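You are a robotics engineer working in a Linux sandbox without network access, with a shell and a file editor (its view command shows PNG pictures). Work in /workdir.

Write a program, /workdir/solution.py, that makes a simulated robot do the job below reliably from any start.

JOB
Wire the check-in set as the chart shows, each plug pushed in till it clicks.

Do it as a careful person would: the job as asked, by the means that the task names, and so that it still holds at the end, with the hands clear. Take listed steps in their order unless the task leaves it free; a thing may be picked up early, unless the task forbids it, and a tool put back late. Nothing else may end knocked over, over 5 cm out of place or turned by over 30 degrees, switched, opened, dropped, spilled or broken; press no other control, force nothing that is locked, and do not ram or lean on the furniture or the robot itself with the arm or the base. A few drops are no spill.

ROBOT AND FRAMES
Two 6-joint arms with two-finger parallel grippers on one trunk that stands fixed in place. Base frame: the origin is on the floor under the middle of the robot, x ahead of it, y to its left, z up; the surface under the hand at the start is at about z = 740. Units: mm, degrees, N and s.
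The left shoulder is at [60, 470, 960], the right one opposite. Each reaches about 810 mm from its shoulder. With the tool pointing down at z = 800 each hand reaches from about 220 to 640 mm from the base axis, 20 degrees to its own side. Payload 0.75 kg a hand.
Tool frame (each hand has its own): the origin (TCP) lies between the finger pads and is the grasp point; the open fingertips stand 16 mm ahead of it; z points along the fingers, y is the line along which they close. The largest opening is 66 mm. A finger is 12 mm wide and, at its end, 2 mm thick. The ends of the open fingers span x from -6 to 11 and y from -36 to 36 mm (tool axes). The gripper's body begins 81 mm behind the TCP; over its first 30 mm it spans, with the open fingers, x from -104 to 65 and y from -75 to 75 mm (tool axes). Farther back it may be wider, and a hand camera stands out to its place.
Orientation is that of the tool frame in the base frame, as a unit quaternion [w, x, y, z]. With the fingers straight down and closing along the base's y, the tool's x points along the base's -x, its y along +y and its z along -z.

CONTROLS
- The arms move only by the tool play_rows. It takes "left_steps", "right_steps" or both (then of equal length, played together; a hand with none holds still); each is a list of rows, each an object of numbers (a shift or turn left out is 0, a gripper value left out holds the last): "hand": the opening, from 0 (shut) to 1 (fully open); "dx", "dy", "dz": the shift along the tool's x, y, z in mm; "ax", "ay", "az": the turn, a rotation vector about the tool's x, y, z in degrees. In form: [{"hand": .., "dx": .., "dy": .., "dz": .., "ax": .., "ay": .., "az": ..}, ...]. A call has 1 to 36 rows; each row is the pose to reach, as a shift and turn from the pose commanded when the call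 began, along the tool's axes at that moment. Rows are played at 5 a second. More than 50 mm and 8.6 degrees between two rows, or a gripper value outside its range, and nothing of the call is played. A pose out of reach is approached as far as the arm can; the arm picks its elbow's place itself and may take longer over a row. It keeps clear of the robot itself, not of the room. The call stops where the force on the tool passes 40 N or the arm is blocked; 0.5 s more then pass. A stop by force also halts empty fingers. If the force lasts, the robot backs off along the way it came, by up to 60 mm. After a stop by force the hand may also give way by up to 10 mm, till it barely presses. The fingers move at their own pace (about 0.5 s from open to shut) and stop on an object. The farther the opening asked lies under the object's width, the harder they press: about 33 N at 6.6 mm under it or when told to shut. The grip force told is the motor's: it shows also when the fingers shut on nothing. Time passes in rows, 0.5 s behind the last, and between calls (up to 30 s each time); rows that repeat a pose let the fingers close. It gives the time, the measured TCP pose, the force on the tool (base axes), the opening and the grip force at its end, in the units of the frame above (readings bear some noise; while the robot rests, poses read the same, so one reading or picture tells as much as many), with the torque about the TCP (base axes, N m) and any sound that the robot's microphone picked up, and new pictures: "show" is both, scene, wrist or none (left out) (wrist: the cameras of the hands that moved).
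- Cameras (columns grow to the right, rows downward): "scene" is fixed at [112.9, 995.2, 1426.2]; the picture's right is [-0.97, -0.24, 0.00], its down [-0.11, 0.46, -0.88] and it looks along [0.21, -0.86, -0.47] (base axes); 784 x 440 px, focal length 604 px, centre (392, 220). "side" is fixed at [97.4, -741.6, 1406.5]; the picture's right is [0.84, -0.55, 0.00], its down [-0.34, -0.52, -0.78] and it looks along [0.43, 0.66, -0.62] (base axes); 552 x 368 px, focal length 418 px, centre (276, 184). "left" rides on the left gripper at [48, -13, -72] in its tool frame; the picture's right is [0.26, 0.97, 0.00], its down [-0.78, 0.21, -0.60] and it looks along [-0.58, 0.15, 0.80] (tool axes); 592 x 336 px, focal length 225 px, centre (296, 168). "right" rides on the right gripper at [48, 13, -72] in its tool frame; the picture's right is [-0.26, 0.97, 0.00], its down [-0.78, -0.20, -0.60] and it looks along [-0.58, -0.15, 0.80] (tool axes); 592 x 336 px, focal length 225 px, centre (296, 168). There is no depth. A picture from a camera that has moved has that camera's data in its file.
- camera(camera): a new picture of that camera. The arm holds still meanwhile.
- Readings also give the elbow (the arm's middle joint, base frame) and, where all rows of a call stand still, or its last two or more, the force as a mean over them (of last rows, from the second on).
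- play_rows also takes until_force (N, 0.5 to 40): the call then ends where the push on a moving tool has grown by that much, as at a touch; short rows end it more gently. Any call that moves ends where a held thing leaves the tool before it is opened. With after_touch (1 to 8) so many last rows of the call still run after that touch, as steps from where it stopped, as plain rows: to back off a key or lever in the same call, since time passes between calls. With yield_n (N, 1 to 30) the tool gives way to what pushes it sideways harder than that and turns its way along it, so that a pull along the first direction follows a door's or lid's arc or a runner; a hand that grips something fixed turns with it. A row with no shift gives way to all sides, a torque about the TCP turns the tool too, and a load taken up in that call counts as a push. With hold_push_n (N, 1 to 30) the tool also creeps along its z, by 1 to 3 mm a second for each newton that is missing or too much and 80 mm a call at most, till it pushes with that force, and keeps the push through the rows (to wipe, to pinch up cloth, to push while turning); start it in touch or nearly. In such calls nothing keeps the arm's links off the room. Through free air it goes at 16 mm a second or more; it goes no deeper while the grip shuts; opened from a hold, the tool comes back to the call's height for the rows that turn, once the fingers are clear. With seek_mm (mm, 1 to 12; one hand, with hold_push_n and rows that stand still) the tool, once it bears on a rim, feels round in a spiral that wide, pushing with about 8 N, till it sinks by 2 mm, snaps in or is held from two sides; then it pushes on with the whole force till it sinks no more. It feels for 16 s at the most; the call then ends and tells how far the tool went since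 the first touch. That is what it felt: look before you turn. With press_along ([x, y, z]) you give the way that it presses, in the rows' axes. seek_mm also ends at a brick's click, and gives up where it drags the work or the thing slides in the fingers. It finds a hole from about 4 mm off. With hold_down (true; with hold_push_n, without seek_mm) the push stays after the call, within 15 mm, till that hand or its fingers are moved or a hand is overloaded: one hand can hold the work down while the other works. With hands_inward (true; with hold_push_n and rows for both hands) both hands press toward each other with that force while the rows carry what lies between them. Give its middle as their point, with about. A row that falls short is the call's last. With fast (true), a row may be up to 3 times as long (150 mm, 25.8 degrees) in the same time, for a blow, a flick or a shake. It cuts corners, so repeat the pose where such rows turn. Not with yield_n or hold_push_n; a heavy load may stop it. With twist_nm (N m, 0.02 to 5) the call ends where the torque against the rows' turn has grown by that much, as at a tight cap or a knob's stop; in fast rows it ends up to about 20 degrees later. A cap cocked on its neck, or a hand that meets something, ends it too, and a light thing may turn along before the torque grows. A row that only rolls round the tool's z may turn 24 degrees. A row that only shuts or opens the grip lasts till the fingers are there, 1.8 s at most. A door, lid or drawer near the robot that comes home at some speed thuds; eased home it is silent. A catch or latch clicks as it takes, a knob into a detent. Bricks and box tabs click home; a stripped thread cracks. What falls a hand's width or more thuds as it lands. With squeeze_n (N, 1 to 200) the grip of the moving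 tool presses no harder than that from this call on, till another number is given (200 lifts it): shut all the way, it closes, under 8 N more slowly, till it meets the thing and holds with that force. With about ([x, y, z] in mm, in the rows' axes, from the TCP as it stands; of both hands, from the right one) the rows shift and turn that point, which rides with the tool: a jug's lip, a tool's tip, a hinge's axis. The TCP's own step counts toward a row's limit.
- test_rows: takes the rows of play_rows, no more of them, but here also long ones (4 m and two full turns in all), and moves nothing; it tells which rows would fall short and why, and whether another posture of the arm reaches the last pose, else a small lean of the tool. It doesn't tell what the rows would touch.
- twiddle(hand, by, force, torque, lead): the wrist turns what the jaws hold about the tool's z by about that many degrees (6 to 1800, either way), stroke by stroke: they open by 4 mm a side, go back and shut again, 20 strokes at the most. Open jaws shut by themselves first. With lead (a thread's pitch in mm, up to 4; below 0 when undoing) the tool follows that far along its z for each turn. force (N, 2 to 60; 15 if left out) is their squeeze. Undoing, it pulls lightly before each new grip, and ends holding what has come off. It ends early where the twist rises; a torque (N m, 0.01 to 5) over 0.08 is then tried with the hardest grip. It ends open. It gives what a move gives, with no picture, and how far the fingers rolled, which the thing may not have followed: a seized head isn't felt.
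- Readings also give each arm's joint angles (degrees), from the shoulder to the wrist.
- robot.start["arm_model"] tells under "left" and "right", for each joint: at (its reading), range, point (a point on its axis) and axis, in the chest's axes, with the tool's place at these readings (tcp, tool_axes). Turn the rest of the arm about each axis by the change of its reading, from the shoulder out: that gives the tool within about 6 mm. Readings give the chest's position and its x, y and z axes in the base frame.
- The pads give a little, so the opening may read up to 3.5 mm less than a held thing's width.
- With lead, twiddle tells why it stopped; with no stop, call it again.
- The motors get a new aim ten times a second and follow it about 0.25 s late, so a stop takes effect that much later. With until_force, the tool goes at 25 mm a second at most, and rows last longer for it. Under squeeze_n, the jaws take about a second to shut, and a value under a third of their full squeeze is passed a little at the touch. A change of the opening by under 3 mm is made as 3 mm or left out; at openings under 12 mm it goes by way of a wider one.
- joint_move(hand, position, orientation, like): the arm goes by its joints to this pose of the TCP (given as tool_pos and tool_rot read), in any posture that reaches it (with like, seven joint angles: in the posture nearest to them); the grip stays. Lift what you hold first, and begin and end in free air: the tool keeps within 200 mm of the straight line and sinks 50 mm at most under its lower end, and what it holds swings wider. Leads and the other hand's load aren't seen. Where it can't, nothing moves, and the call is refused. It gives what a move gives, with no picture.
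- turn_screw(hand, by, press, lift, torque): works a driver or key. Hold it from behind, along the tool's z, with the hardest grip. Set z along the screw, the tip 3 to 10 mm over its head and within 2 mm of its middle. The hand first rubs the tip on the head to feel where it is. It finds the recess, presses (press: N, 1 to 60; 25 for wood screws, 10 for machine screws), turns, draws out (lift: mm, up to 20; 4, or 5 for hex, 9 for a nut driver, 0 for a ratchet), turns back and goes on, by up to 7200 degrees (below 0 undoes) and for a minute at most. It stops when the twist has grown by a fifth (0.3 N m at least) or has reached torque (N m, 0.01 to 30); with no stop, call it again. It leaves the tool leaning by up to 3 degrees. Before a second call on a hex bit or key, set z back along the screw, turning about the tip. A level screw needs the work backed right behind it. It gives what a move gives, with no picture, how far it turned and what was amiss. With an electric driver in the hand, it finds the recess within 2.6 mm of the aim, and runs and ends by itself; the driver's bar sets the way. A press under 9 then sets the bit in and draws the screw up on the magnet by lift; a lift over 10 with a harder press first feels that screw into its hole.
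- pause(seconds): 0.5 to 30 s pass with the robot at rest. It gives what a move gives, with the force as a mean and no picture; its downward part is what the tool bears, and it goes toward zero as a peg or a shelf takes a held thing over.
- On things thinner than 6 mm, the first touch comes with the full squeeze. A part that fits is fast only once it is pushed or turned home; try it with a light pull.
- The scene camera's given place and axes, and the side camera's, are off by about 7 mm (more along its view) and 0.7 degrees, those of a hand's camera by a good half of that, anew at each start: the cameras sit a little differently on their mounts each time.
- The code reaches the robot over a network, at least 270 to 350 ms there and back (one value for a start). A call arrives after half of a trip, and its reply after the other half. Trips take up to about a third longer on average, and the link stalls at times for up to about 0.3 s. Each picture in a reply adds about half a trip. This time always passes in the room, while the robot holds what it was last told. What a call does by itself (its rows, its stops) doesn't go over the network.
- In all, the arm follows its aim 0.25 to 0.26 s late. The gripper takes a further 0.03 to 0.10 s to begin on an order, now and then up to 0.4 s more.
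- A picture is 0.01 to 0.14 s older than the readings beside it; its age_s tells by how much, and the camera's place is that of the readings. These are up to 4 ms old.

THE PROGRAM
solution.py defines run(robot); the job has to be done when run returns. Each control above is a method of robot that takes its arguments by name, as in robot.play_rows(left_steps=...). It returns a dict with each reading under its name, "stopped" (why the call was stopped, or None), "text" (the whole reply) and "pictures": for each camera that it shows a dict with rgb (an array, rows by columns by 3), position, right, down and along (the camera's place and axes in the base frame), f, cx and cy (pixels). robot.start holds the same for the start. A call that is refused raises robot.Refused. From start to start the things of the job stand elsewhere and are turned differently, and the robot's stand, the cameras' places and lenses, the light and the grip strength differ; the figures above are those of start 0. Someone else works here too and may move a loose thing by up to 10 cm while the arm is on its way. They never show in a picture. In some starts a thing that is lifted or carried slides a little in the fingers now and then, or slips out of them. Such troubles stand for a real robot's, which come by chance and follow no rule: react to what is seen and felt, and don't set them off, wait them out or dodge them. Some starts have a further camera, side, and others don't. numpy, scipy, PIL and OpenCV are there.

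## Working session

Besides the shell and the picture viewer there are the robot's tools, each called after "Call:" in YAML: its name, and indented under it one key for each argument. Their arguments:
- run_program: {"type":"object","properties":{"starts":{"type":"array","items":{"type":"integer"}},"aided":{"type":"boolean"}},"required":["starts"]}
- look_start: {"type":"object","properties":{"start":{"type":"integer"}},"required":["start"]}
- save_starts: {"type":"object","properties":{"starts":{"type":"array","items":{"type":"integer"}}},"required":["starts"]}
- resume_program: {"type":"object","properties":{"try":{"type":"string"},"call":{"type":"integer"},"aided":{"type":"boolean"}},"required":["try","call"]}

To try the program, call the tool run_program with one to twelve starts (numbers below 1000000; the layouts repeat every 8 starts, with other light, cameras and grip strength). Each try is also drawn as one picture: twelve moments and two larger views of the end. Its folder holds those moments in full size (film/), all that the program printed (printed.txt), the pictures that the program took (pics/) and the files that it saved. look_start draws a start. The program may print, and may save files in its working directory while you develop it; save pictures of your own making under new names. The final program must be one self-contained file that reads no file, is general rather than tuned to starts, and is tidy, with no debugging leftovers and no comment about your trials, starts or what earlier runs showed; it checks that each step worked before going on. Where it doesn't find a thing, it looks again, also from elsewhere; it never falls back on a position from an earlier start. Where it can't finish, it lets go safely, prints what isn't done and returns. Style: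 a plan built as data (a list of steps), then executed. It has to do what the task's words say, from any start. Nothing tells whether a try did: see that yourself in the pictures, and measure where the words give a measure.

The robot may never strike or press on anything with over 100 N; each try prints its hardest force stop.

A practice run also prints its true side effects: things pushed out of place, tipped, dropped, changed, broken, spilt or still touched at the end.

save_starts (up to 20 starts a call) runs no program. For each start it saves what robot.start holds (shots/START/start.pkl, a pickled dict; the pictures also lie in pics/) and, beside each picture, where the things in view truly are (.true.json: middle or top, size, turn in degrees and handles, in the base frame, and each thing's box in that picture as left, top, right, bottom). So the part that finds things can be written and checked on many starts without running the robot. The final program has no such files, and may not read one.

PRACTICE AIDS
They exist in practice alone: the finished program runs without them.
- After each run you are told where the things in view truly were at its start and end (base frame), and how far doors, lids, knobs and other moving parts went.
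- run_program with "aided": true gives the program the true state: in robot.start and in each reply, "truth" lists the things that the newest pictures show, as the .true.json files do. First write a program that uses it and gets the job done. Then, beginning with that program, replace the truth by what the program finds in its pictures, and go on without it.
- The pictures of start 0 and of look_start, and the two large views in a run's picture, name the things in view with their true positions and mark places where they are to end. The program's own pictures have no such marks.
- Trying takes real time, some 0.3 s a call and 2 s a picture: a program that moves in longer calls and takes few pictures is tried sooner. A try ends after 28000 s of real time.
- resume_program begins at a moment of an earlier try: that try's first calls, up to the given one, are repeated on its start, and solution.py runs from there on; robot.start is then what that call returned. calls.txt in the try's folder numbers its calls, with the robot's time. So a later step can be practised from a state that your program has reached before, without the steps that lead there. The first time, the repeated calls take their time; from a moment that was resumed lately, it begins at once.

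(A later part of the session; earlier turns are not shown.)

```bash
cd /workdir && ls && wc -l src/* && cat build.sh && cat src/a_geom.py src/e_arm.py
```

```text
__pycache__
an1.py
an2.py
an3.py
an4.py
an5.py
an6.py
an7.py
an8.py
an9.py
ba.py
build.sh
dev.py
ed.py
fitfing.py
fitfont.py
fitplug.py
held.py
ins.py
kin.py
lg.sh
lib0.py
lib1.py
loc.pkl
loc2.pkl
mont.py
ortho.py
pics
plot.py
runs
see.py
see2.py
shots
solution.py
src
src_v1
start0
t1.py
t10.py
t11.py
t12.py
t13.py
t2.py
t3.py
t4.py
t5.py
t6.py
t7.py
t8.py
t9.py
v
views1.pkl
views3.pkl
x_dev.py
x_e1.py
x_lib.py
  200 src/a_geom.py
  234 src/b_set.py
   47 src/c_fing.py
  231 src/d_plug.py
  222 src/e_arm.py
  366 src/f_hand.py
  231 src/g_plan.py
 1531 total
cd /workdir
if [ "$1" = final ]; then cat src/*.py | grep -v '# DEV$' > solution.py; else cat src/*.py x_dev.py $1 > solution.py; fi
python3 -m py_compile solution.py
import contextlib
import functools
import itertools
from dataclasses import dataclass

import cv2
import numpy as np
from scipy.spatial.transform import Rotation

# ---------------------------------------------------------------------------
# Poses (4 x 4 matrices, mm) and cameras
# ---------------------------------------------------------------------------

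DEG = np.pi / 180


def pose(position=(0, 0, 0), yaw=0.0, pitch=0.0, roll=0.0):
    """A pose from a place and angles in degrees; a positive pitch dips the x axis."""
    T = np.eye(4)
    T[:3, :3] = Rotation.from_euler("ZYX", [yaw, pitch, roll], degrees=True).as_matrix()
    T[:3, 3] = position
    return T


def angles(T):
    """Yaw, pitch and roll of a pose, in degrees."""
    return Rotation.from_matrix(T[:3, :3]).as_euler("ZYX", degrees=True)


def inv(T):
    out = np.eye(4)
    out[:3, :3] = T[:3, :3].T
    out[:3, 3] = -T[:3, :3].T @ T[:3, 3]
    return out


def apply(T, points):
    return np.asarray(points, float) @ T[:3, :3].T + T[:3, 3]


def from_twist(twist):
    """A pose from a shift (mm) and a rotation vector (radians)."""
    T = np.eye(4)
    T[:3, :3] = cv2.Rodrigues(np.asarray(twist[3:], float))[0]
    T[:3, 3] = twist[:3]
    return T


def to_twist(T):
    return np.r_[T[:3, 3], Rotation.from_matrix(T[:3, :3]).as_rotvec()]


def spread(mm, degrees):
    """The covariance of a twist with these standard deviations."""
    return np.diag(np.r_[np.broadcast_to(mm, 3), np.broadcast_to(degrees, 3) * DEG] ** 2)


def block(xs, ys, zs):
    return np.array(list(itertools.product(xs, ys, zs)), float)


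def lattice(xs, ys, z):
    return block(xs, ys, [z]).reshape(len(xs), len(ys), 3)


def level(T):
    return pose(T[:3, 3], yaw=angles(T)[0])


def distance(a, b):
    return np.linalg.norm(a[:3, 3] - b[:3, 3])


class Picture:
    """A picture with its lens. Points are given in the camera's own frame."""

    def __init__(self, data):
        self.rgb = np.asarray(data["rgb"], np.float32)
        self.grey = self.rgb.mean(axis=2)
        self.shape = self.grey.shape
        self.f = float(data["f"])
        self.centre = np.array([data["cx"] - 0.5, data["cy"] - 0.5])
        self.in_base = pose(data["position"])
        axes = np.column_stack([data["right"], data["down"], data["along"]])
        self.in_base[:3, :3] = Rotation.from_matrix(axes).as_matrix()

    def project(self, points):
        return self.f * points[..., :2] / np.maximum(points[..., 2:], 2.0) + self.centre

    def rays(self, pixels):
        flat = (np.asarray(pixels, float) - self.centre) / self.f
        return np.concatenate([flat, np.ones_like(flat[..., :1])], axis=-1)

    def cover(self, T, solids, grow=0):
        """The pixels hidden by convex solids whose frame has the pose T in the camera's."""
        mask = np.zeros(self.shape, np.uint8)
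        for solid in solids:
            points = apply(T, solid)
            if points[:, 2].max() > 2:
                hull = cv2.convexHull(np.round(self.project(points) * 4).astype(np.int32))
                cv2.fillConvexPoly(mask, hull, 1, shift=2)
        return widen(mask, grow)

    def outline(self, T, solids, step=2.0):
        """Points along the outer outline of convex solids: in 3-D, as pixels, their normals and solids."""
        hulls = []
        for solid in solids:
            pixels = self.project(apply(T, solid))
            order = cv2.convexHull(pixels.astype(np.float32), returnPoints=False)[:, 0]
            sides = np.roll(pixels[order], -1, axis=0) - pixels[order]
            lengths = np.linalg.norm(sides, axis=1) + 1e-9
            normals = sides[:, ::-1] * [1, -1] / lengths[:, None]
            hulls.append((solid[order], lengths, normals, (normals * pixels[order]).sum(axis=1)))
        found = []
        for index, (corners, lengths, normals, _) in enumerate(hulls):
            run = np.r_[0, np.cumsum(np.minimum(lengths, 600))]
            at = np.interp(np.arange(step / 2, run[-1], step), run, np.arange(len(run)))
            side, part = at.astype(int), (at % 1)[:, None]
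            points = corners[side] * (1 - part) + np.roll(corners, -1, axis=0)[side] * part
            pixels = self.project(apply(T, points))
            keep = np.all((pixels > 2) & (pixels < np.array(self.shape[::-1]) - 3), axis=1)
            for other, (_, _, walls, offsets) in enumerate(hulls):
                if other != index:
                    keep &= (pixels @ walls.T - offsets).max(axis=1) > 1.0
            found.append((points[keep], pixels[keep], normals[side][keep], np.full(keep.sum(), index)))
        return [np.concatenate(parts) for parts in zip(*found)]


@dataclass
class View:
    """A picture, the pixels that the hand leaves free, and the set's pose in the camera's frame."""

    picture: Picture
    free: np.ndarray
    T: np.ndarray

    def at(self, image, points):
        return sample(image, self.picture.project(apply(self.T, points)))


def widen(mask, pixels):
    disc = cv2.getStructuringElement(cv2.MORPH_ELLIPSE, (2 * pixels + 1,) * 2)
    return cv2.dilate(mask.astype(np.uint8), disc) > 0


def sample(image, pixels):
    """An image's values at a list or a grid of pixels; zero outside it."""
    pixels = np.asarray(pixels, np.float32)
    if not pixels.size:
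        return np.zeros(pixels.shape[:-1] + image.shape[2:], np.float32)
    grid = np.clip(pixels if pixels.ndim == 3 else pixels[:, None], -9, 9999)
    values = cv2.remap(image.astype(np.float32, copy=False), grid, None, cv2.INTER_LINEAR)
    return values if pixels.ndim == 3 else values[:, 0]


def find_edges(image, pixels, normals, reach):
    """Where an image falls most steeply along each normal: the offset in pixels and the slope."""
    steps = np.arange(-reach - 1.5, reach + 1.6, 0.5)
    lines = pixels[:, None] + steps[:, None] * normals[:, None]
    aside = (normals[:, ::-1] * [1, -1])[:, None]
    profile = sum(sample(image, lines + k * aside) for k in (-1, 0, 1)) / 3
    slope = (profile[:, :-4] - profile[:, 4:]) / 2
    best = np.argmax(slope[:, 1:-1] * (1 - 0.4 * (steps[3:-3] / reach) ** 2), axis=1) + 1
    before, peak, after = (slope[np.arange(len(best)), best + k] for k in (-1, 0, 1))
    fine = np.clip((after - before) / np.maximum(2 * (2 * peak - before - after), 1e-9), -1, 1)
    return steps[best + 2] + 0.5 * fine, peak


def fit_pose(picture, T, points, pixels, weights, prior, covariance):
    """Robustly refine T, the pose of a thing in the camera's frame, so that its points fall on the pixels.

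    Each weight (1 x 2 or 2 x 2) turns a pixel error into standard deviations; the covariance is
    that of the prior pose, in the thing's frame. Gives the pose, its covariance and each point's error.
    """
    stiffness = np.linalg.inv(covariance)
    hessian = stiffness
    for _ in range(6):
        seen = apply(T, points)
        depth = np.maximum(seen[:, 2], 2.0)
        lens = np.zeros((len(points), 2, 3))
        lens[:, 0, 0] = lens[:, 1, 1] = picture.f / depth
        lens[:, :, 2] = -picture.f * seen[:, :2] / depth[:, None] ** 2
        shift = weights @ lens @ T[:3, :3]
        jacobian = np.concatenate([shift, np.cross(points[:, None], shift)], axis=2)
        error = (weights @ (pixels - picture.project(seen))[..., None])[..., 0]
        trust = 1 / (1 + (error ** 2).sum(axis=1) / 3)
        hessian = stiffness + np.einsum("n,nki,nkj->ij", trust, jacobian, jacobian)
        pull = np.einsum("n,nki,nk->i", trust, jacobian, error) + stiffness @ to_twist(inv(T) @ prior)
        T = T @ from_twist(np.linalg.solve(hessian, pull))
    error = (weights @ (pixels - picture.project(apply(T, points)))[..., None])[..., 0]
    return T, np.linalg.inv(hessian), np.linalg.norm(error, axis=1)


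def tool_pose(reading, side):
    w, x, y, z = reading[side + "_tool_rot"]
    T = pose(reading[side + "_tool_pos"])
    T[:3, :3] = Rotation.from_quat([x, y, z, w]).as_matrix()
    return T


# ---------------------------------------------------------------------------
# The arms
# ---------------------------------------------------------------------------

class Chain:
    """An arm as six turns: swing, shoulder, elbow, forearm roll, wrist bend and hand roll (radians)."""

    AXES = (2, 1, 1, 0, 1, 0)
    TOOL = pose(pitch=90)

    def __init__(self, model, chest):
        shoulder, elbow, wrist = np.array(model["point"])[[1, 3, 5]]
        self.shoulder = shoulder + chest
        self.links = np.linalg.norm([elbow - shoulder, wrist - elbow, model["tcp"] - wrist], axis=1)
        tool = pose(model["tcp"] + chest)
        tool[:3, :3] = np.transpose(model["tool_axes"])
        joints = [0, 1, 3, 4, 5, 6]
        zero = (self.inverse(tool) - np.array(model["at"])[joints] * DEG) * [0, 1, 1, 0, 0, 0]
        self.low, self.high = np.array(model["range"])[joints].T * DEG + zero + [[3 * DEG], [-3 * DEG]]
        self.low[[2, 4]] = 12 * DEG, 10 * DEG  # short of a straight elbow or wrist

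    def frames(self, q):
        """The frame after each turn, and last the tool's."""
        T = np.eye(4)
        T[:3, 3] = self.shoulder
        frames = []
        for axis, angle, length in zip(self.AXES, q, (0, *self.links[:2], 0, 0, self.links[2])):
            frames.append(T @ from_twist(np.eye(6)[3 + axis] * angle))
            T = frames[-1].copy()
            T[:3, 3] += length * T[:3, 0]
        return frames + [T @ self.TOOL]

    def forward(self, q):
        return self.frames(q)[-1]

    def jacobian(self, q, point=(0, 0, 0)):
        """The shift of a point of the tool, and the tool's turn, for each joint's turn (base axes)."""
        *frames, tool = self.frames(q)
        axes = np.array([T[:3, axis] for T, axis in zip(frames, self.AXES)])
        return np.c_[np.cross(axes, apply(tool, point) - np.array(frames)[:, :3, 3]), axes].T

    def inverse(self, T):
        """The joints for a tool pose; for a pose out of reach the elbow comes out straight."""
        upper, lower, hand = self.links
        x, y, z = T[:3, 3] - hand * T[:3, 2] - self.shoulder
        elbow = np.arccos(np.clip((x * x + y * y + z * z - upper ** 2 - lower ** 2) / (2 * upper * lower), -1, 1))
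        shoulder = -np.arctan2(z, np.hypot(x, y)) - np.arctan2(lower * np.sin(elbow), upper + lower * np.cos(elbow))
        swing = np.arctan2(y, x)
        R = (inv(pose(yaw=swing / DEG, pitch=(shoulder + elbow) / DEG)) @ T @ inv(self.TOOL))[:3, :3]
        return np.array([swing, shoulder, elbow, np.arctan2(R[1, 0], -R[2, 0]),
                         np.arccos(np.clip(R[0, 0], -1, 1)), np.arctan2(R[0, 1], R[0, 2])])

    def strain(self, q):
        """Zero well inside the joints' ranges, growing toward their ends and infinite beyond."""
        room = np.minimum(q - self.low, self.high - q) / (np.array([20, 8, 30, 30, 20, 30]) * DEG)
        return np.sum(np.maximum(1 - room, 0) ** 2) if room.min() > 0 else np.inf

    def leverage(self, q):
        """How strongly the arm's weight acts on each joint."""
        return self.jacobian(q, (0, 0, -100))[2] / 500


class Calibration:
    """A Kalman filter for where the set stands and how far the arms truly are from their readings.

    An arm's unknowns are, for each joint, its offset, gain, sag and a drift that changes with posture;
    then the shift of the shoulder, the error of each link and the twist of the hand.
    """

    DEVIATIONS = np.r_[np.ravel([[1.2, 1.2, 1.2, 2.5, 2.5, 2.5], [0.4] * 6, [0.01, 0.7, 0.7, 2, 2, 0.01],
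                                 [0.1, 0.1, 0.1, 0.25, 0.25, 0.25]]) * DEG,
                       [2] * 3, [1.5] * 3, [1] * 3, [0.4 * DEG] * 3]
    DRIFT = np.arange(18, 24)

    def __init__(self):
        count = len(self.DEVIATIONS)
        self.set_pose = pose([530, 0, 740 - TABLE])
        self.slots = {"left": 6 + np.arange(count), "right": 6 + count + np.arange(count)}
        self.state = np.zeros(6 + 2 * count)
        self.covariance = np.diag(np.r_[80, 150, 12, 0.1 * DEG, 0.1 * DEG, 20 * DEG, np.tile(self.DEVIATIONS, 2)] ** 2)

    def terms(self, arm, q):
        return np.array([np.ones(6), q - arm.home, arm.chain.leverage(q), np.ones(6)])

    def tool(self, arm, q):
        """The tool's true pose in the set frame when the joints read q."""
        errors = self.state[self.slots[arm.side]]
        *frames, T = arm.chain.frames(q + (errors[:24].reshape(4, 6) * self.terms(arm, q)).sum(axis=0))
        T[:3, 3] += errors[24:27] + errors[27:30] @ np.array(frames)[[1, 2, 5], :3, 0]
        return inv(self.set_pose) @ T @ from_twist(errors[30:])

    def joints(self, arm, target):
        """The readings at which the tool truly has a pose given in the set frame."""
        q = arm.chain.inverse(self.set_pose @ target)
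        for _ in range(4):
            q = arm.chain.inverse(self.set_pose @ target @ inv(self.set_pose @ self.tool(arm, q))
                                  @ arm.chain.forward(q))
        return q

    def sensitivity(self, arm):
        """How the set's pose, as the arm's camera sees it, changes with the unknowns."""
        tool = self.tool(arm, arm.q)
        to_set = np.kron(np.eye(2), self.set_pose[:3, :3].T)
        joints = to_set @ arm.chain.jacobian(arm.q, inv(tool)[:3, 3])
        shifts = to_set[:, :3] @ np.c_[np.eye(3), np.array(arm.chain.frames(arm.q))[[1, 2, 5], :3, 0].T]
        hand = np.kron(np.eye(2), tool[:3, :3])
        hand[:3, 3:] = np.cross(tool[:3, 3], tool[:3, :3].T).T
        H = np.eye(6, len(self.state))
        H[:, self.slots[arm.side]] = -np.hstack([*(joints * term for term in self.terms(arm, arm.q)), shifts, hand])
        return H

    def doubt(self, arm):
        H = self.sensitivity(arm)
        return H @ self.covariance @ H.T + spread(0.1, 0.05)

    def learn(self, arm, surprise, uncertainty):
        """Take in a fit that began from the predicted pose and doubt, and moved it by the twist surprise."""
        doubt = self.doubt(arm)
        gain = self.covariance @ self.sensitivity(arm).T @ np.linalg.inv(doubt)
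        change = gain @ surprise
        self.state += change
        self.set_pose = self.set_pose @ from_twist(change[:6])
        self.covariance += gain @ (uncertainty - doubt) @ gain.T

    def forget(self, arm, travel):
        """Let the drift fade after the joints have turned by travel."""
        slots = self.slots[arm.side][self.DRIFT]
        keep = np.ones(len(self.state))
        keep[slots] = np.exp(-np.linalg.norm(travel) / (40 * DEG))
        self.state *= keep
        self.covariance *= np.outer(keep, keep)
        self.covariance[slots, slots] += (1 - keep[slots] ** 2) * self.DEVIATIONS[self.DRIFT] ** 2


def glide(start, end, step, turn=5):
    """Poses on the straight way from start to end, at most step mm and turn degrees apart."""
    twist = to_twist(inv(start) @ end)
    count = int(max(np.linalg.norm(twist[:3]) / step, np.linalg.norm(twist[3:]) / (turn * DEG))) + 1
    return [start @ from_twist(twist * (i + 1) / count) for i in range(count)]


def swing(start, end):
    """Joint angles evenly from start to end, each a row apart."""
    return list(np.linspace(start, end, int(np.abs(end - start) @ [2, 2, 1.5, 1, 1, 1] / (7.5 * DEG)) + 2)[1:])


class Arm:
    """Moves one arm so that its readings reach given joint angles, in spite of sag and friction."""

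    FRICTION = np.array([0.28, 0, 0.33, 0.09, 0.09, 0.26]) * DEG
    LOAD_FRICTION = np.array([0, 0.76, 0.2, 0, 0, 0]) * DEG
    SAG = np.array([0, 1.33, 0.88, 2.8, 1.4, 0]) * DEG
    STIFFNESS = np.array([80, 300, 300, 55, 75, 25]) * 1e3  # N mm per radian
    MOST_LEAD = 64  # mm by which one joint's command may lead the tool before the arm counts as blocked
    ROW_KEYS = ("dx", "dy", "dz", "ax", "ay", "az")

    def __init__(self, robot, side, pair):
        self.robot, self.side, self.pair = robot, side, pair
        self.sign = 1 if side == "left" else -1
        self.chain = Chain(robot.start["arm_model"][side], np.array(robot.start["chest position"]))
        self.home = self.chain.inverse(pose([330, self.sign * 420, 1010], pitch=180))
        self.read(robot.start, True)
        pair.append(self)

    def read(self, reply, at_rest):
        self.reply = reply
        self.q = self.chain.inverse(tool_pose(reply, self.side))
        self.opening = reply[self.side + "_opening"]
        if at_rest:
            self.heading = np.zeros(6)
            self.command = self.q + self.lag(self.q)

    def lag(self, q):
        load = self.chain.leverage(q)
        return (self.FRICTION + self.LOAD_FRICTION * abs(load)) * self.heading + self.SAG * load

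    def play(self, commands, opening=None, show="none"):
        """Play commanded joint angles as rows; tells whether all of them were played."""
        poses = [self.chain.forward(self.command)]
        for q in commands:
            poses += glide(poses[-1], self.chain.forward(q), 40, 7.5)
        self.command = commands[-1]
        for first in range(1, len(poses), 36):
            twists = [to_twist(inv(poses[first - 1]) @ T) / np.repeat([1, DEG], 3) for T in poses[first:first + 36]]
            rows = [dict(zip(self.ROW_KEYS, twist.tolist())) for twist in twists]
            if opening is not None:
                rows[0]["hand"] = opening / FULL_OPENING
            reply = self.robot.play_rows(**{self.side + "_steps": rows}, show=show)
            for arm in self.pair:
                arm.read(reply, reply["stopped"])
            if reply["stopped"]:
                log('STOP', reply["stopped"][:90])  # DEV
                return False
        return True

    def grip(self, opening, show="none"):
        self.play([self.command] * 3, opening, show)

    def lead(self, path):
        """The commands that take the readings along a path of joint angles."""
        commands = []
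        for before, q in zip([self.q, *path], path):
            self.heading = np.clip(self.heading + (q - before) / (0.1 * DEG), -1, 1)
            commands.append(q + self.lag(q))
        return commands + commands[-1:]

    def follow(self, path, touching=False, **options):
        """Move along a path. A move through free air shows what the arm was last told, which no reading gives."""
        played = self.play(self.lead(path), **options)
        if played and not touching:
            surprise = self.q + self.lag(self.q) - self.command
            played = abs(surprise).max() < 6 * DEG
            self.command = self.command + surprise * (0.4 if played else 1)
        return played

    def spring(self, force):
        """By how much the commands have to lead the readings for a force (base axes) at the pads."""
        jacobian = self.chain.jacobian(self.q, PAD)[:3]
        most = self.MOST_LEAD / np.linalg.norm(jacobian, axis=0)
        return np.clip(force @ jacobian / self.STIFFNESS, -most, most)
```

```bash
cd /workdir && cat src/f_hand.py
```

```text
# ---------------------------------------------------------------------------
# What is known of the table, and what a hand can do there (all in the set frame)
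# ---------------------------------------------------------------------------

class Trouble(Exception):
    """A step did not work out; it may be tried again."""


class Bench:
    """The set, the plugs seen lying loose, the plugs that have clicked in, and where cables lie."""

    def __init__(self):
        self.arms = []
        self.calibration = Calibration()
        self.fronts = draw_fronts()
        self.loose = []
        self.seated = {}
        self.cables = {colour: np.zeros(TOP.shape[:2], bool) for colour in COLOURS}
        self.recent = []  # views with their colour masks, since anything was last touched

    def seated_solids(self):
        return [apply(plugged(socket), solid) for socket in self.seated for solid in PLUG]

    def note(self, view):
        """Bring the loose plugs and the cables up to date; gives the plugs that the view shows."""
        fixed = [*CASES, BOARD, block([100, 360], [-240, 240], [TABLE, 20]), *self.seated_solids()]
        view = View(view.picture, view.free & ~view.picture.cover(view.T, fixed, 1), view.T)
        shown = view.at(view.free, TOP) > 0.99
        around = block([-30, 0, 30], [-16, 16], [0])
        masks, fresh = colour_masks(view), []
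        self.recent = self.recent[-2:] + [(view, masks)]
        for colour, mask in masks.items():
            self.cables[colour][shown] = view.at(mask, TOP)[shown] > 0.5
            known = [plug for plug in self.loose if plug.colour == colour]
            count = 2 - list(self.seated.values()).count(colour)
            found = find_plugs(view, masks, colour, [plug.pose[:3, 3] for plug in known])[:count] if count else []
            for plug in found:
                settle_range(plug, view, known)
            kept = [old for old in known if all(distance(old.pose, new.pose) > 14 for new in found)
                    and (view.at(view.free, apply(old.pose, around)).min() < 0.99
                         or view.at(mask, apply(old.pose, around / 3)).mean() > 0.6)]
            self.loose = [plug for plug in self.loose if plug.colour != colour] + (found + kept)[:count]
            fresh += found
        mark(plugs=fresh)  # DEV
        return fresh

    def obstacles(self, plug):
        """Points around a plug, in its level frame, where all recent views allow for a cable or another plug."""
        points = block(np.arange(-75, 76, 2.5), np.arange(-65, 66, 2.5), np.linspace(-4.5, 40.5, 16))
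        points = points.reshape(-1, 16, 3)
        places = apply(level(plug.pose), points)
        own = [*PLUG, np.r_[ring(-23, 4), ring(-60, 12)]]
        taken = np.zeros(points.shape[:2], bool)
        for colour in COLOURS:
            seen, denied = np.zeros(taken.shape), np.zeros_like(taken)
            for view, masks in self.recent:
                free = view.free & ~(view.picture.cover(view.T @ plug.pose, own, 4) & masks[plug.colour])
                coloured = widen(masks[colour] & free, 2)
                seen += view.at(coloured, places) > 0.5
                denied |= view.at(free & ~coloured, places) > 0.5
            taken |= (seen >= min(2, len(self.recent))) & ~denied
        return points[taken]


def hand_pose(place, tilt):
    """The tool pose whose pads close across the x axis of a place, the fingers leaning forward by tilt."""
    return place @ pose(pitch=180 - tilt) @ pose(-PAD)


def raised(T, mm):
    return pose([0, 0, mm]) @ T


class Hand:
    """An arm with its camera and what it holds."""

    HULL = np.r_[block(np.linspace(-104, 65, 7), np.linspace(-75, 75, 7), [-78]),  # gripper body
                 block([35, 75], [-35, 0, 35], [-62, -100]),  # camera
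                 block([-10, 10], [-10, 10], [-200]),  # wrist
                 block([-22, 22], [-38, 38], [-42]), block([-11, 15], [-27, 27], [-13])]  # fingers
    TRUNK_FRONT = 172
    CARRY_HEIGHT = 30
    GRIPPED = (12.0, 15.6)  # the opening with a plug, and nothing else, between the pads

    def __init__(self, robot, side, bench):
        self.arm, self.bench, self.calibration = Arm(robot, side, bench.arms), bench, bench.calibration
        self.mount = None  # the tool's pose in the camera's frame
        self.held = None  # a plug with its pose in the tool frame
        self.located_at = self.arm.q

    # Moving

    @property
    def tool(self):
        return self.calibration.tool(self.arm, self.arm.q)

    def is_clear(self, T):
        """Whether the hand keeps off the table, the trunk, the chart, the boxes and the seated plugs."""
        points = apply(T, self.HULL)
        x, y, z = apply(inv(T), np.concatenate([np.zeros((0, 3)), *self.bench.seated_solids()])).T
        up = 16 - z
        return (points[:, 2].min() > TABLE + 8
                and apply(self.calibration.set_pose, points)[:, 0].min() > self.TRUNK_FRONT
                and apply(inv(CHART), points)[:, 0].max() < -20
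                and not any(np.all((points > case[0]) & (points < case[-1]), axis=1).any() for case in CASES)
                and not np.any((up > 0) & (x > -3 - 0.37 * up) & (x < 12 + 0.2 * up) & (abs(y) < 18 + 0.4 * up)))

    def strain(self, T):
        return self.arm.chain.strain(self.calibration.joints(self.arm, T)) if self.is_clear(T) else np.inf

    def line(self, start, end, step):
        return [self.calibration.joints(self.arm, T) for T in glide(start, end, step)]

    def is_smooth(self, path):
        return np.abs(np.diff([self.arm.q, *path], axis=0)).max() < 25 * DEG

    def slide(self, target, step, **options):
        """Move straight to a pose, by step mm a row; tells whether nothing stopped the move."""
        path = self.line(self.tool, target, step)
        if not self.is_smooth(path) or min(q[2] for q in path) < 3 * DEG:
            raise Trouble("the arm can't go that way")
        return self.arm.follow(path, **options)

    def travel(self, target, **options):
        """Move to a pose by a way that is clear of the set and the trunk, as low as that allows."""
        start = self.tool
        for height, straight in itertools.product((TABLE, 70, 120, 190), (True, False)):
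            up, over = (raised(T, max(height - T[2, 3], 0)) for T in (start, target))
            rise, fall = self.line(start, up, 20), self.line(over, target, 20)
            across = self.line(up, over, 18 if self.held else 30)
            path = rise + (across if straight else swing(rise[-1], across[-1])) + fall
            if self.is_smooth(path) and all(self.arm.chain.strain(q) < np.inf and self.is_clear(
                    self.calibration.tool(self.arm, q)) for q in path[len(rise) + 1:]):
                if not self.arm.follow(path, **options):
                    raise Trouble("the arm was stopped on its way")
                return
        raise Trouble("there is no clear way")

    def park(self):
        if np.abs(self.arm.q - self.arm.home).max() > 6 * DEG:
            self.travel(self.calibration.tool(self.arm, self.arm.home))

    # Seeing

    def picture(self):
        return Picture(self.arm.reply["pictures"][self.arm.side])

    def measure_mount(self):
        """Find the camera's place on the hand from the fingers' outline."""
        fits = []
        for x, y, z in ((330, 420, 1010), (330, 250, 900), (300, 330, 860)):
            q = self.arm.chain.inverse(pose([x, self.arm.sign * y, z], pitch=180))
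            self.arm.follow(swing(self.arm.q, q))
            shots = []
            for opening in (20, FULL_OPENING):
                self.arm.grip(opening, show="wrist")
                shots.append((self.picture(), self.arm.opening))
            fits.append(fit_fingers(shots, inv(self.picture().in_base) @ tool_pose(self.arm.reply, self.arm.side)))
            self.mount, share = max(fits, key=lambda fit: fit[1])
            log('mount', inv(self.mount)[:3, 3], share)  # DEV
            if share > 0.85:
                break

    def find_set(self):
        """Look for the row of boxes from one place after another, and tie this arm's readings to it."""
        fronts = self.bench.fronts
        for x, y, z in ((360, 40, 940), (360, 150, 930), (330, -40, 960), (420, 90, 950), (320, 90, 1000)):
            q = self.arm.chain.inverse(pose([x, self.arm.sign * y, z], pitch=152))
            self.arm.follow(swing(self.arm.q, q), show="wrist")
            picture = self.picture()
            free = ~picture.cover(self.mount, fingers(self.arm.opening), 4)
            planes = [inv(picture.in_base) @ pose(yaw=yaw) @ pose([ahead, 0, 740 - TABLE])
                      for yaw in range(-28, 29, 4) for ahead in range(440, 660, 15)]
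            score, T = search(picture, free, fronts, planes, 30, (250, 30))
            T, _, tiles = align(picture, free, fronts, T, spread(20, 5), (12, 8, 3))
            log('set', score, tiles)  # DEV
            if tiles >= 30:
                for _ in range(3):
                    surprise = to_twist(self.tool @ inv(self.mount) @ T)
                    self.calibration.learn(self.arm, surprise, self.calibration.doubt(self.arm))
                self.view()
                return
        raise Trouble("the check-in set is not in sight")

    def view(self):
        """The last picture, placed in the set frame by the boxes' fronts where it shows them."""
        arm, calibration, picture = self.arm, self.calibration, self.picture()
        solids = fingers(arm.opening) + ([apply(self.held.pose, part) for part in PLUG] if self.held else [])
        free = ~picture.cover(self.mount, solids, 3)
        calibration.forget(arm, arm.q - self.located_at)
        self.located_at = arm.q
        expected = self.mount @ inv(self.tool)
        bare = free & ~picture.cover(expected, self.bench.seated_solids(), 4)
        T, uncertainty, tiles = align(picture, bare, self.bench.fronts, expected, calibration.doubt(arm), (8, 3, 2))
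        if tiles >= 8:
            calibration.learn(arm, to_twist(inv(expected) @ T), uncertainty)
        mark(h=arm.side, tool=self.tool, mount=self.mount, tiles=tiles, inno=to_twist(inv(self.mount) @ expected @ inv(T) @ self.mount), S=calibration.set_pose, seated=dict(self.bench.seated))  # DEV
        return View(picture, free, self.mount @ inv(self.tool))

    def viewpoint(self, point, height, yaw=0):
        """The cost and the pose of the best way to look down on a point."""
        options = []
        for turn, tilt in itertools.product((0, 30, -30, 60, -60), (0, 15, 30, -15)):
            T = pose(point, yaw + turn, 180 - tilt) @ pose([0.45 * height - 15, 0, -height])
            options.append((self.strain(T) + abs(turn) / 100 + abs(tilt) / 40, T))
        return min(options, key=lambda option: option[0])

    def look_from(self, T):
        self.travel(T, opening=FULL_OPENING, show="wrist")
        return self.view()

    def sight(self, plug, mm):
        """The plug as the last picture shows it, if it is near where it was."""
        for seen in sorted(self.bench.note(self.view()), key=lambda seen: distance(seen.pose, plug.pose)):
            if (seen.colour == plug.colour and distance(seen.pose, plug.pose) < mm
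                    and abs(angles(inv(plug.pose) @ seen.pose)[0]) < 25):
                log(' sight', seen, seen.score)  # DEV
                return seen
        if plug not in self.bench.loose:
            raise Trouble("the plug is not where it was")
        log(' sight hidden')  # DEV
        return plug

    def check_grip(self, mm=1.5):
        """Find in the last picture how the plug sits between the fingers."""
        if not self.GRIPPED[0] < self.arm.opening < self.GRIPPED[1]:
            raise Trouble("the fingers don't hold the plug alone")
        picture = self.picture()
        free = ~picture.cover(self.mount, fingers(self.arm.opening), 2)
        x, _, z = self.held.pose[:3, 3]
        last = self.mount @ pose([x, 0, z], pitch=180 + angles(pose(pitch=180) @ self.held.pose)[1])
        fits = []
        for dip, ahead, up in itertools.product((0, -15, 15, -30), (0, 6, -6), (0, -4)):
            doubt = spread([3, 0.3, 3], [0.7, 8, 0.7]) if fits else spread([mm, 0.3, mm], [0.7, 3 * mm, 0.7])
            fits.append(fit_plug(picture, free, self.held.colour, last @ pose([ahead, 0, up], pitch=dip),
                                 doubt, (8, 5, 3, 2)))
            if fits[0][2] > 0.8:
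                break
        T, _, share = max(fits, key=lambda fit: fit[2] + 0.1 * (fit is fits[0]))
        H = inv(self.mount) @ T; mark(held=H); log(' held', H[:3, 3], angles(pose(pitch=180) @ H), share, len(fits), self.arm.opening)  # DEV
        if share < 0.55:
            raise Trouble("the plug sits badly in the fingers")
        self.held.pose = inv(self.mount) @ T

    # Handling plugs

    def way_in(self, place, tilt, obstacles, goal):
        """A shift from a plug's place to where hand and plug can pass up and down without catching a cable."""
        above = obstacles[obstacles[:, 2] > 6, :2]
        toward = apply(inv(place), goal)[:2]
        options = []
        for shift in block(range(-40, 41, 5), range(-35, 36, 5), [0]):
            room = np.linalg.norm(np.maximum(abs(above - shift[:2] - [2, 0]) - [23, 9], 0), axis=1).min(initial=9)
            length = np.linalg.norm(shift)
            options.append((max(0, 1 - room / 6) * 1.5 + (length - 0.4 * shift[:2] @ toward / np.hypot(*toward)) / 50, shift))
        for cost, shift in sorted(options, key=lambda option: option[0]):
            there = place @ pose(shift)
            if not shift.any() or (apply(there, TIP)[0] < -8 and all(
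                    self.strain(raised(hand_pose(there, tilt), height)) < np.inf for height in (5, 30, 60))):
                log(' way', cost, shift, len(above))  # DEV
                return shift

    @staticmethod
    def finger_room(obstacles):
        """The place along a plug, the gap beside it and the height at which the fingers meet least."""
        x, y, z = obstacles[obstacles[:, 2] < 6].T
        options = []
        for ahead, gap, height in itertools.product((-2, -5, -8, 1), (7, 5, 3), (1.5, 5)):
            met = np.sum((abs(x - ahead) < 8) & (abs(y) < 11 + gap) & (z > height - 6.5))
            options.append((0.03 * met + 0.03 * abs(ahead + 2) + 1 / gap + 0.1 * height, ahead, gap, height))
        log(' room', min(options))  # DEV
        return min(options)[1:]

    def pick(self, plug, tilt, goal):
        """Take a plug off the table. Shut fingers go in first where a cable hangs near it, to push that aside."""
        self.travel(raised(hand_pose(level(plug.pose), tilt), 75) @ pose([15, 0, 0]), opening=FULL_OPENING, show="wrist")
        plug = self.sight(plug, 15)
        obstacles = self.bench.obstacles(plug)
        mark(obst=apply(level(plug.pose), obstacles))  # DEV
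        shift = self.way_in(level(plug.pose), tilt, obstacles, goal)
        ahead, gap, height = self.finger_room(obstacles)
        crowded = shift.any() or np.all(abs(obstacles - [-8, 0, 26]) < [24, 22, 20], axis=1).any()

        def over(up, aside=(0, 0, 0)):
            return hand_pose(level(plug.pose) @ pose(np.add(aside, [ahead, 0, up])), tilt)

        if crowded:
            self.slide(over(60, shift), 12, opening=2)
            self.slide(over(15, shift), 8)
            self.slide(over(15), 5)
        self.slide(over(16), 10, opening=15 + 2 * gap, show="wrist")
        plug = self.sight(plug, 10)
        if abs(apply(inv(over(16)) @ self.tool, PAD)[1]) > gap / 3:
            self.slide(over(16), 3)
        self.bench.recent = []
        if not self.slide(over(height), 3, touching=True):
            raise Trouble("the fingers can't get down to the plug")
        self.held = Plug(plug.colour, inv(self.tool) @ plug.pose)
        log(' land', self.held.pose[:3, 3], (inv(over(height)) @ plug.pose)[:3, 3])  # DEV
        self.bench.loose.remove(plug)
        self.arm.grip(0, show="wrist")
        self.check_grip(2)
        if shift.any():
            self.slide(over(height + 5, shift), 6)
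        self.slide(over(self.CARRY_HEIGHT - LYING, shift), 10)

    def let_go(self):
        """Open the fingers a little and lift them clear."""
        self.arm.grip(max(26, self.arm.opening))
        self.held = None
        if self.tool[2, 3] < 45:
            self.slide(raised(self.tool, 50 - self.tool[2, 3]), 10)

    def put_down(self, place):
        target = place @ inv(self.held.pose)
        self.travel(raised(target, self.CARRY_HEIGHT - target[2, 3]))
        self.slide(raised(target, 10), 10)
        self.slide(raised(target, 0.5), 3, touching=True)
        self.bench.loose.insert(0, Plug(self.held.colour, place))
        self.let_go()

    def tip_in(self, socket):
        """The depth of the held plug's tip in a socket and how far it is off to the left and up."""
        return apply(inv(socket_pose(socket)) @ self.tool @ self.held.pose, TIP)

    def aim(self, socket, depth, offset=(0, 0)):
        return pose([0, *offset]) @ plugged(socket, depth) @ inv(self.held.pose)

    def line_up(self, socket, offset):
        """Bring the tip to just before a socket. The last stretch runs straight ahead, so friction stays the same."""
        for attempt in range(4):
            for depth, step in ((-22, 8), (-11, 3)):
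                self.slide(self.aim(socket, depth, offset), step, show="wrist")
                self.view()
                self.check_grip(1)
            self.slide(self.aim(socket, -4, offset), 2)
            log('  lined', self.tip_in(socket))  # DEV
            if np.abs(self.tip_in(socket)[1:] - offset).max() < 0.8 + 0.2 * attempt:
                return

    def press_home(self, socket, offset):
        """Push a plug in, harder and harder as long as its nose enters; tells whether it clicked."""
        clicked = False
        for force, entered in ((2, 1.5), (9, 3.8), (16, 4), (23, 4), (30, 4)):
            went = self.slide(self.aim(socket, SEAT_DEPTH, offset), 1.5, push=force * self.calibration.set_pose[:3, 0])
            log('  push', force, self.tip_in(socket), self.arm.reply[self.arm.side + "_wrist_force"], self.arm.reply.get("heard"))  # DEV
            depth, *offset = self.tip_in(socket)
            clicked = "heard" in self.arm.reply and depth > SEAT_DEPTH - 3
            if clicked or not went or depth < entered:
                break
        self.arm.heading[:] = 0
        self.arm.follow([self.arm.q], touching=True)
        return clicked

    def insert(self, socket):
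        self.travel(self.aim(socket, -26, (0, self.CARRY_HEIGHT - 6)))
        for offset in ((0, 0.2), (0, 1.2), (1.4, 0.8), (-1.4, 0.8), (0, -1.2), (0, 2.4)):
            self.line_up(socket, offset)
            if self.press_home(socket, offset):
                self.bench.seated[socket] = self.held.colour
                self.let_go()
                return
        self.slide(self.aim(socket, -26), 5)
        raise Trouble("the plug won't go into the socket")
```

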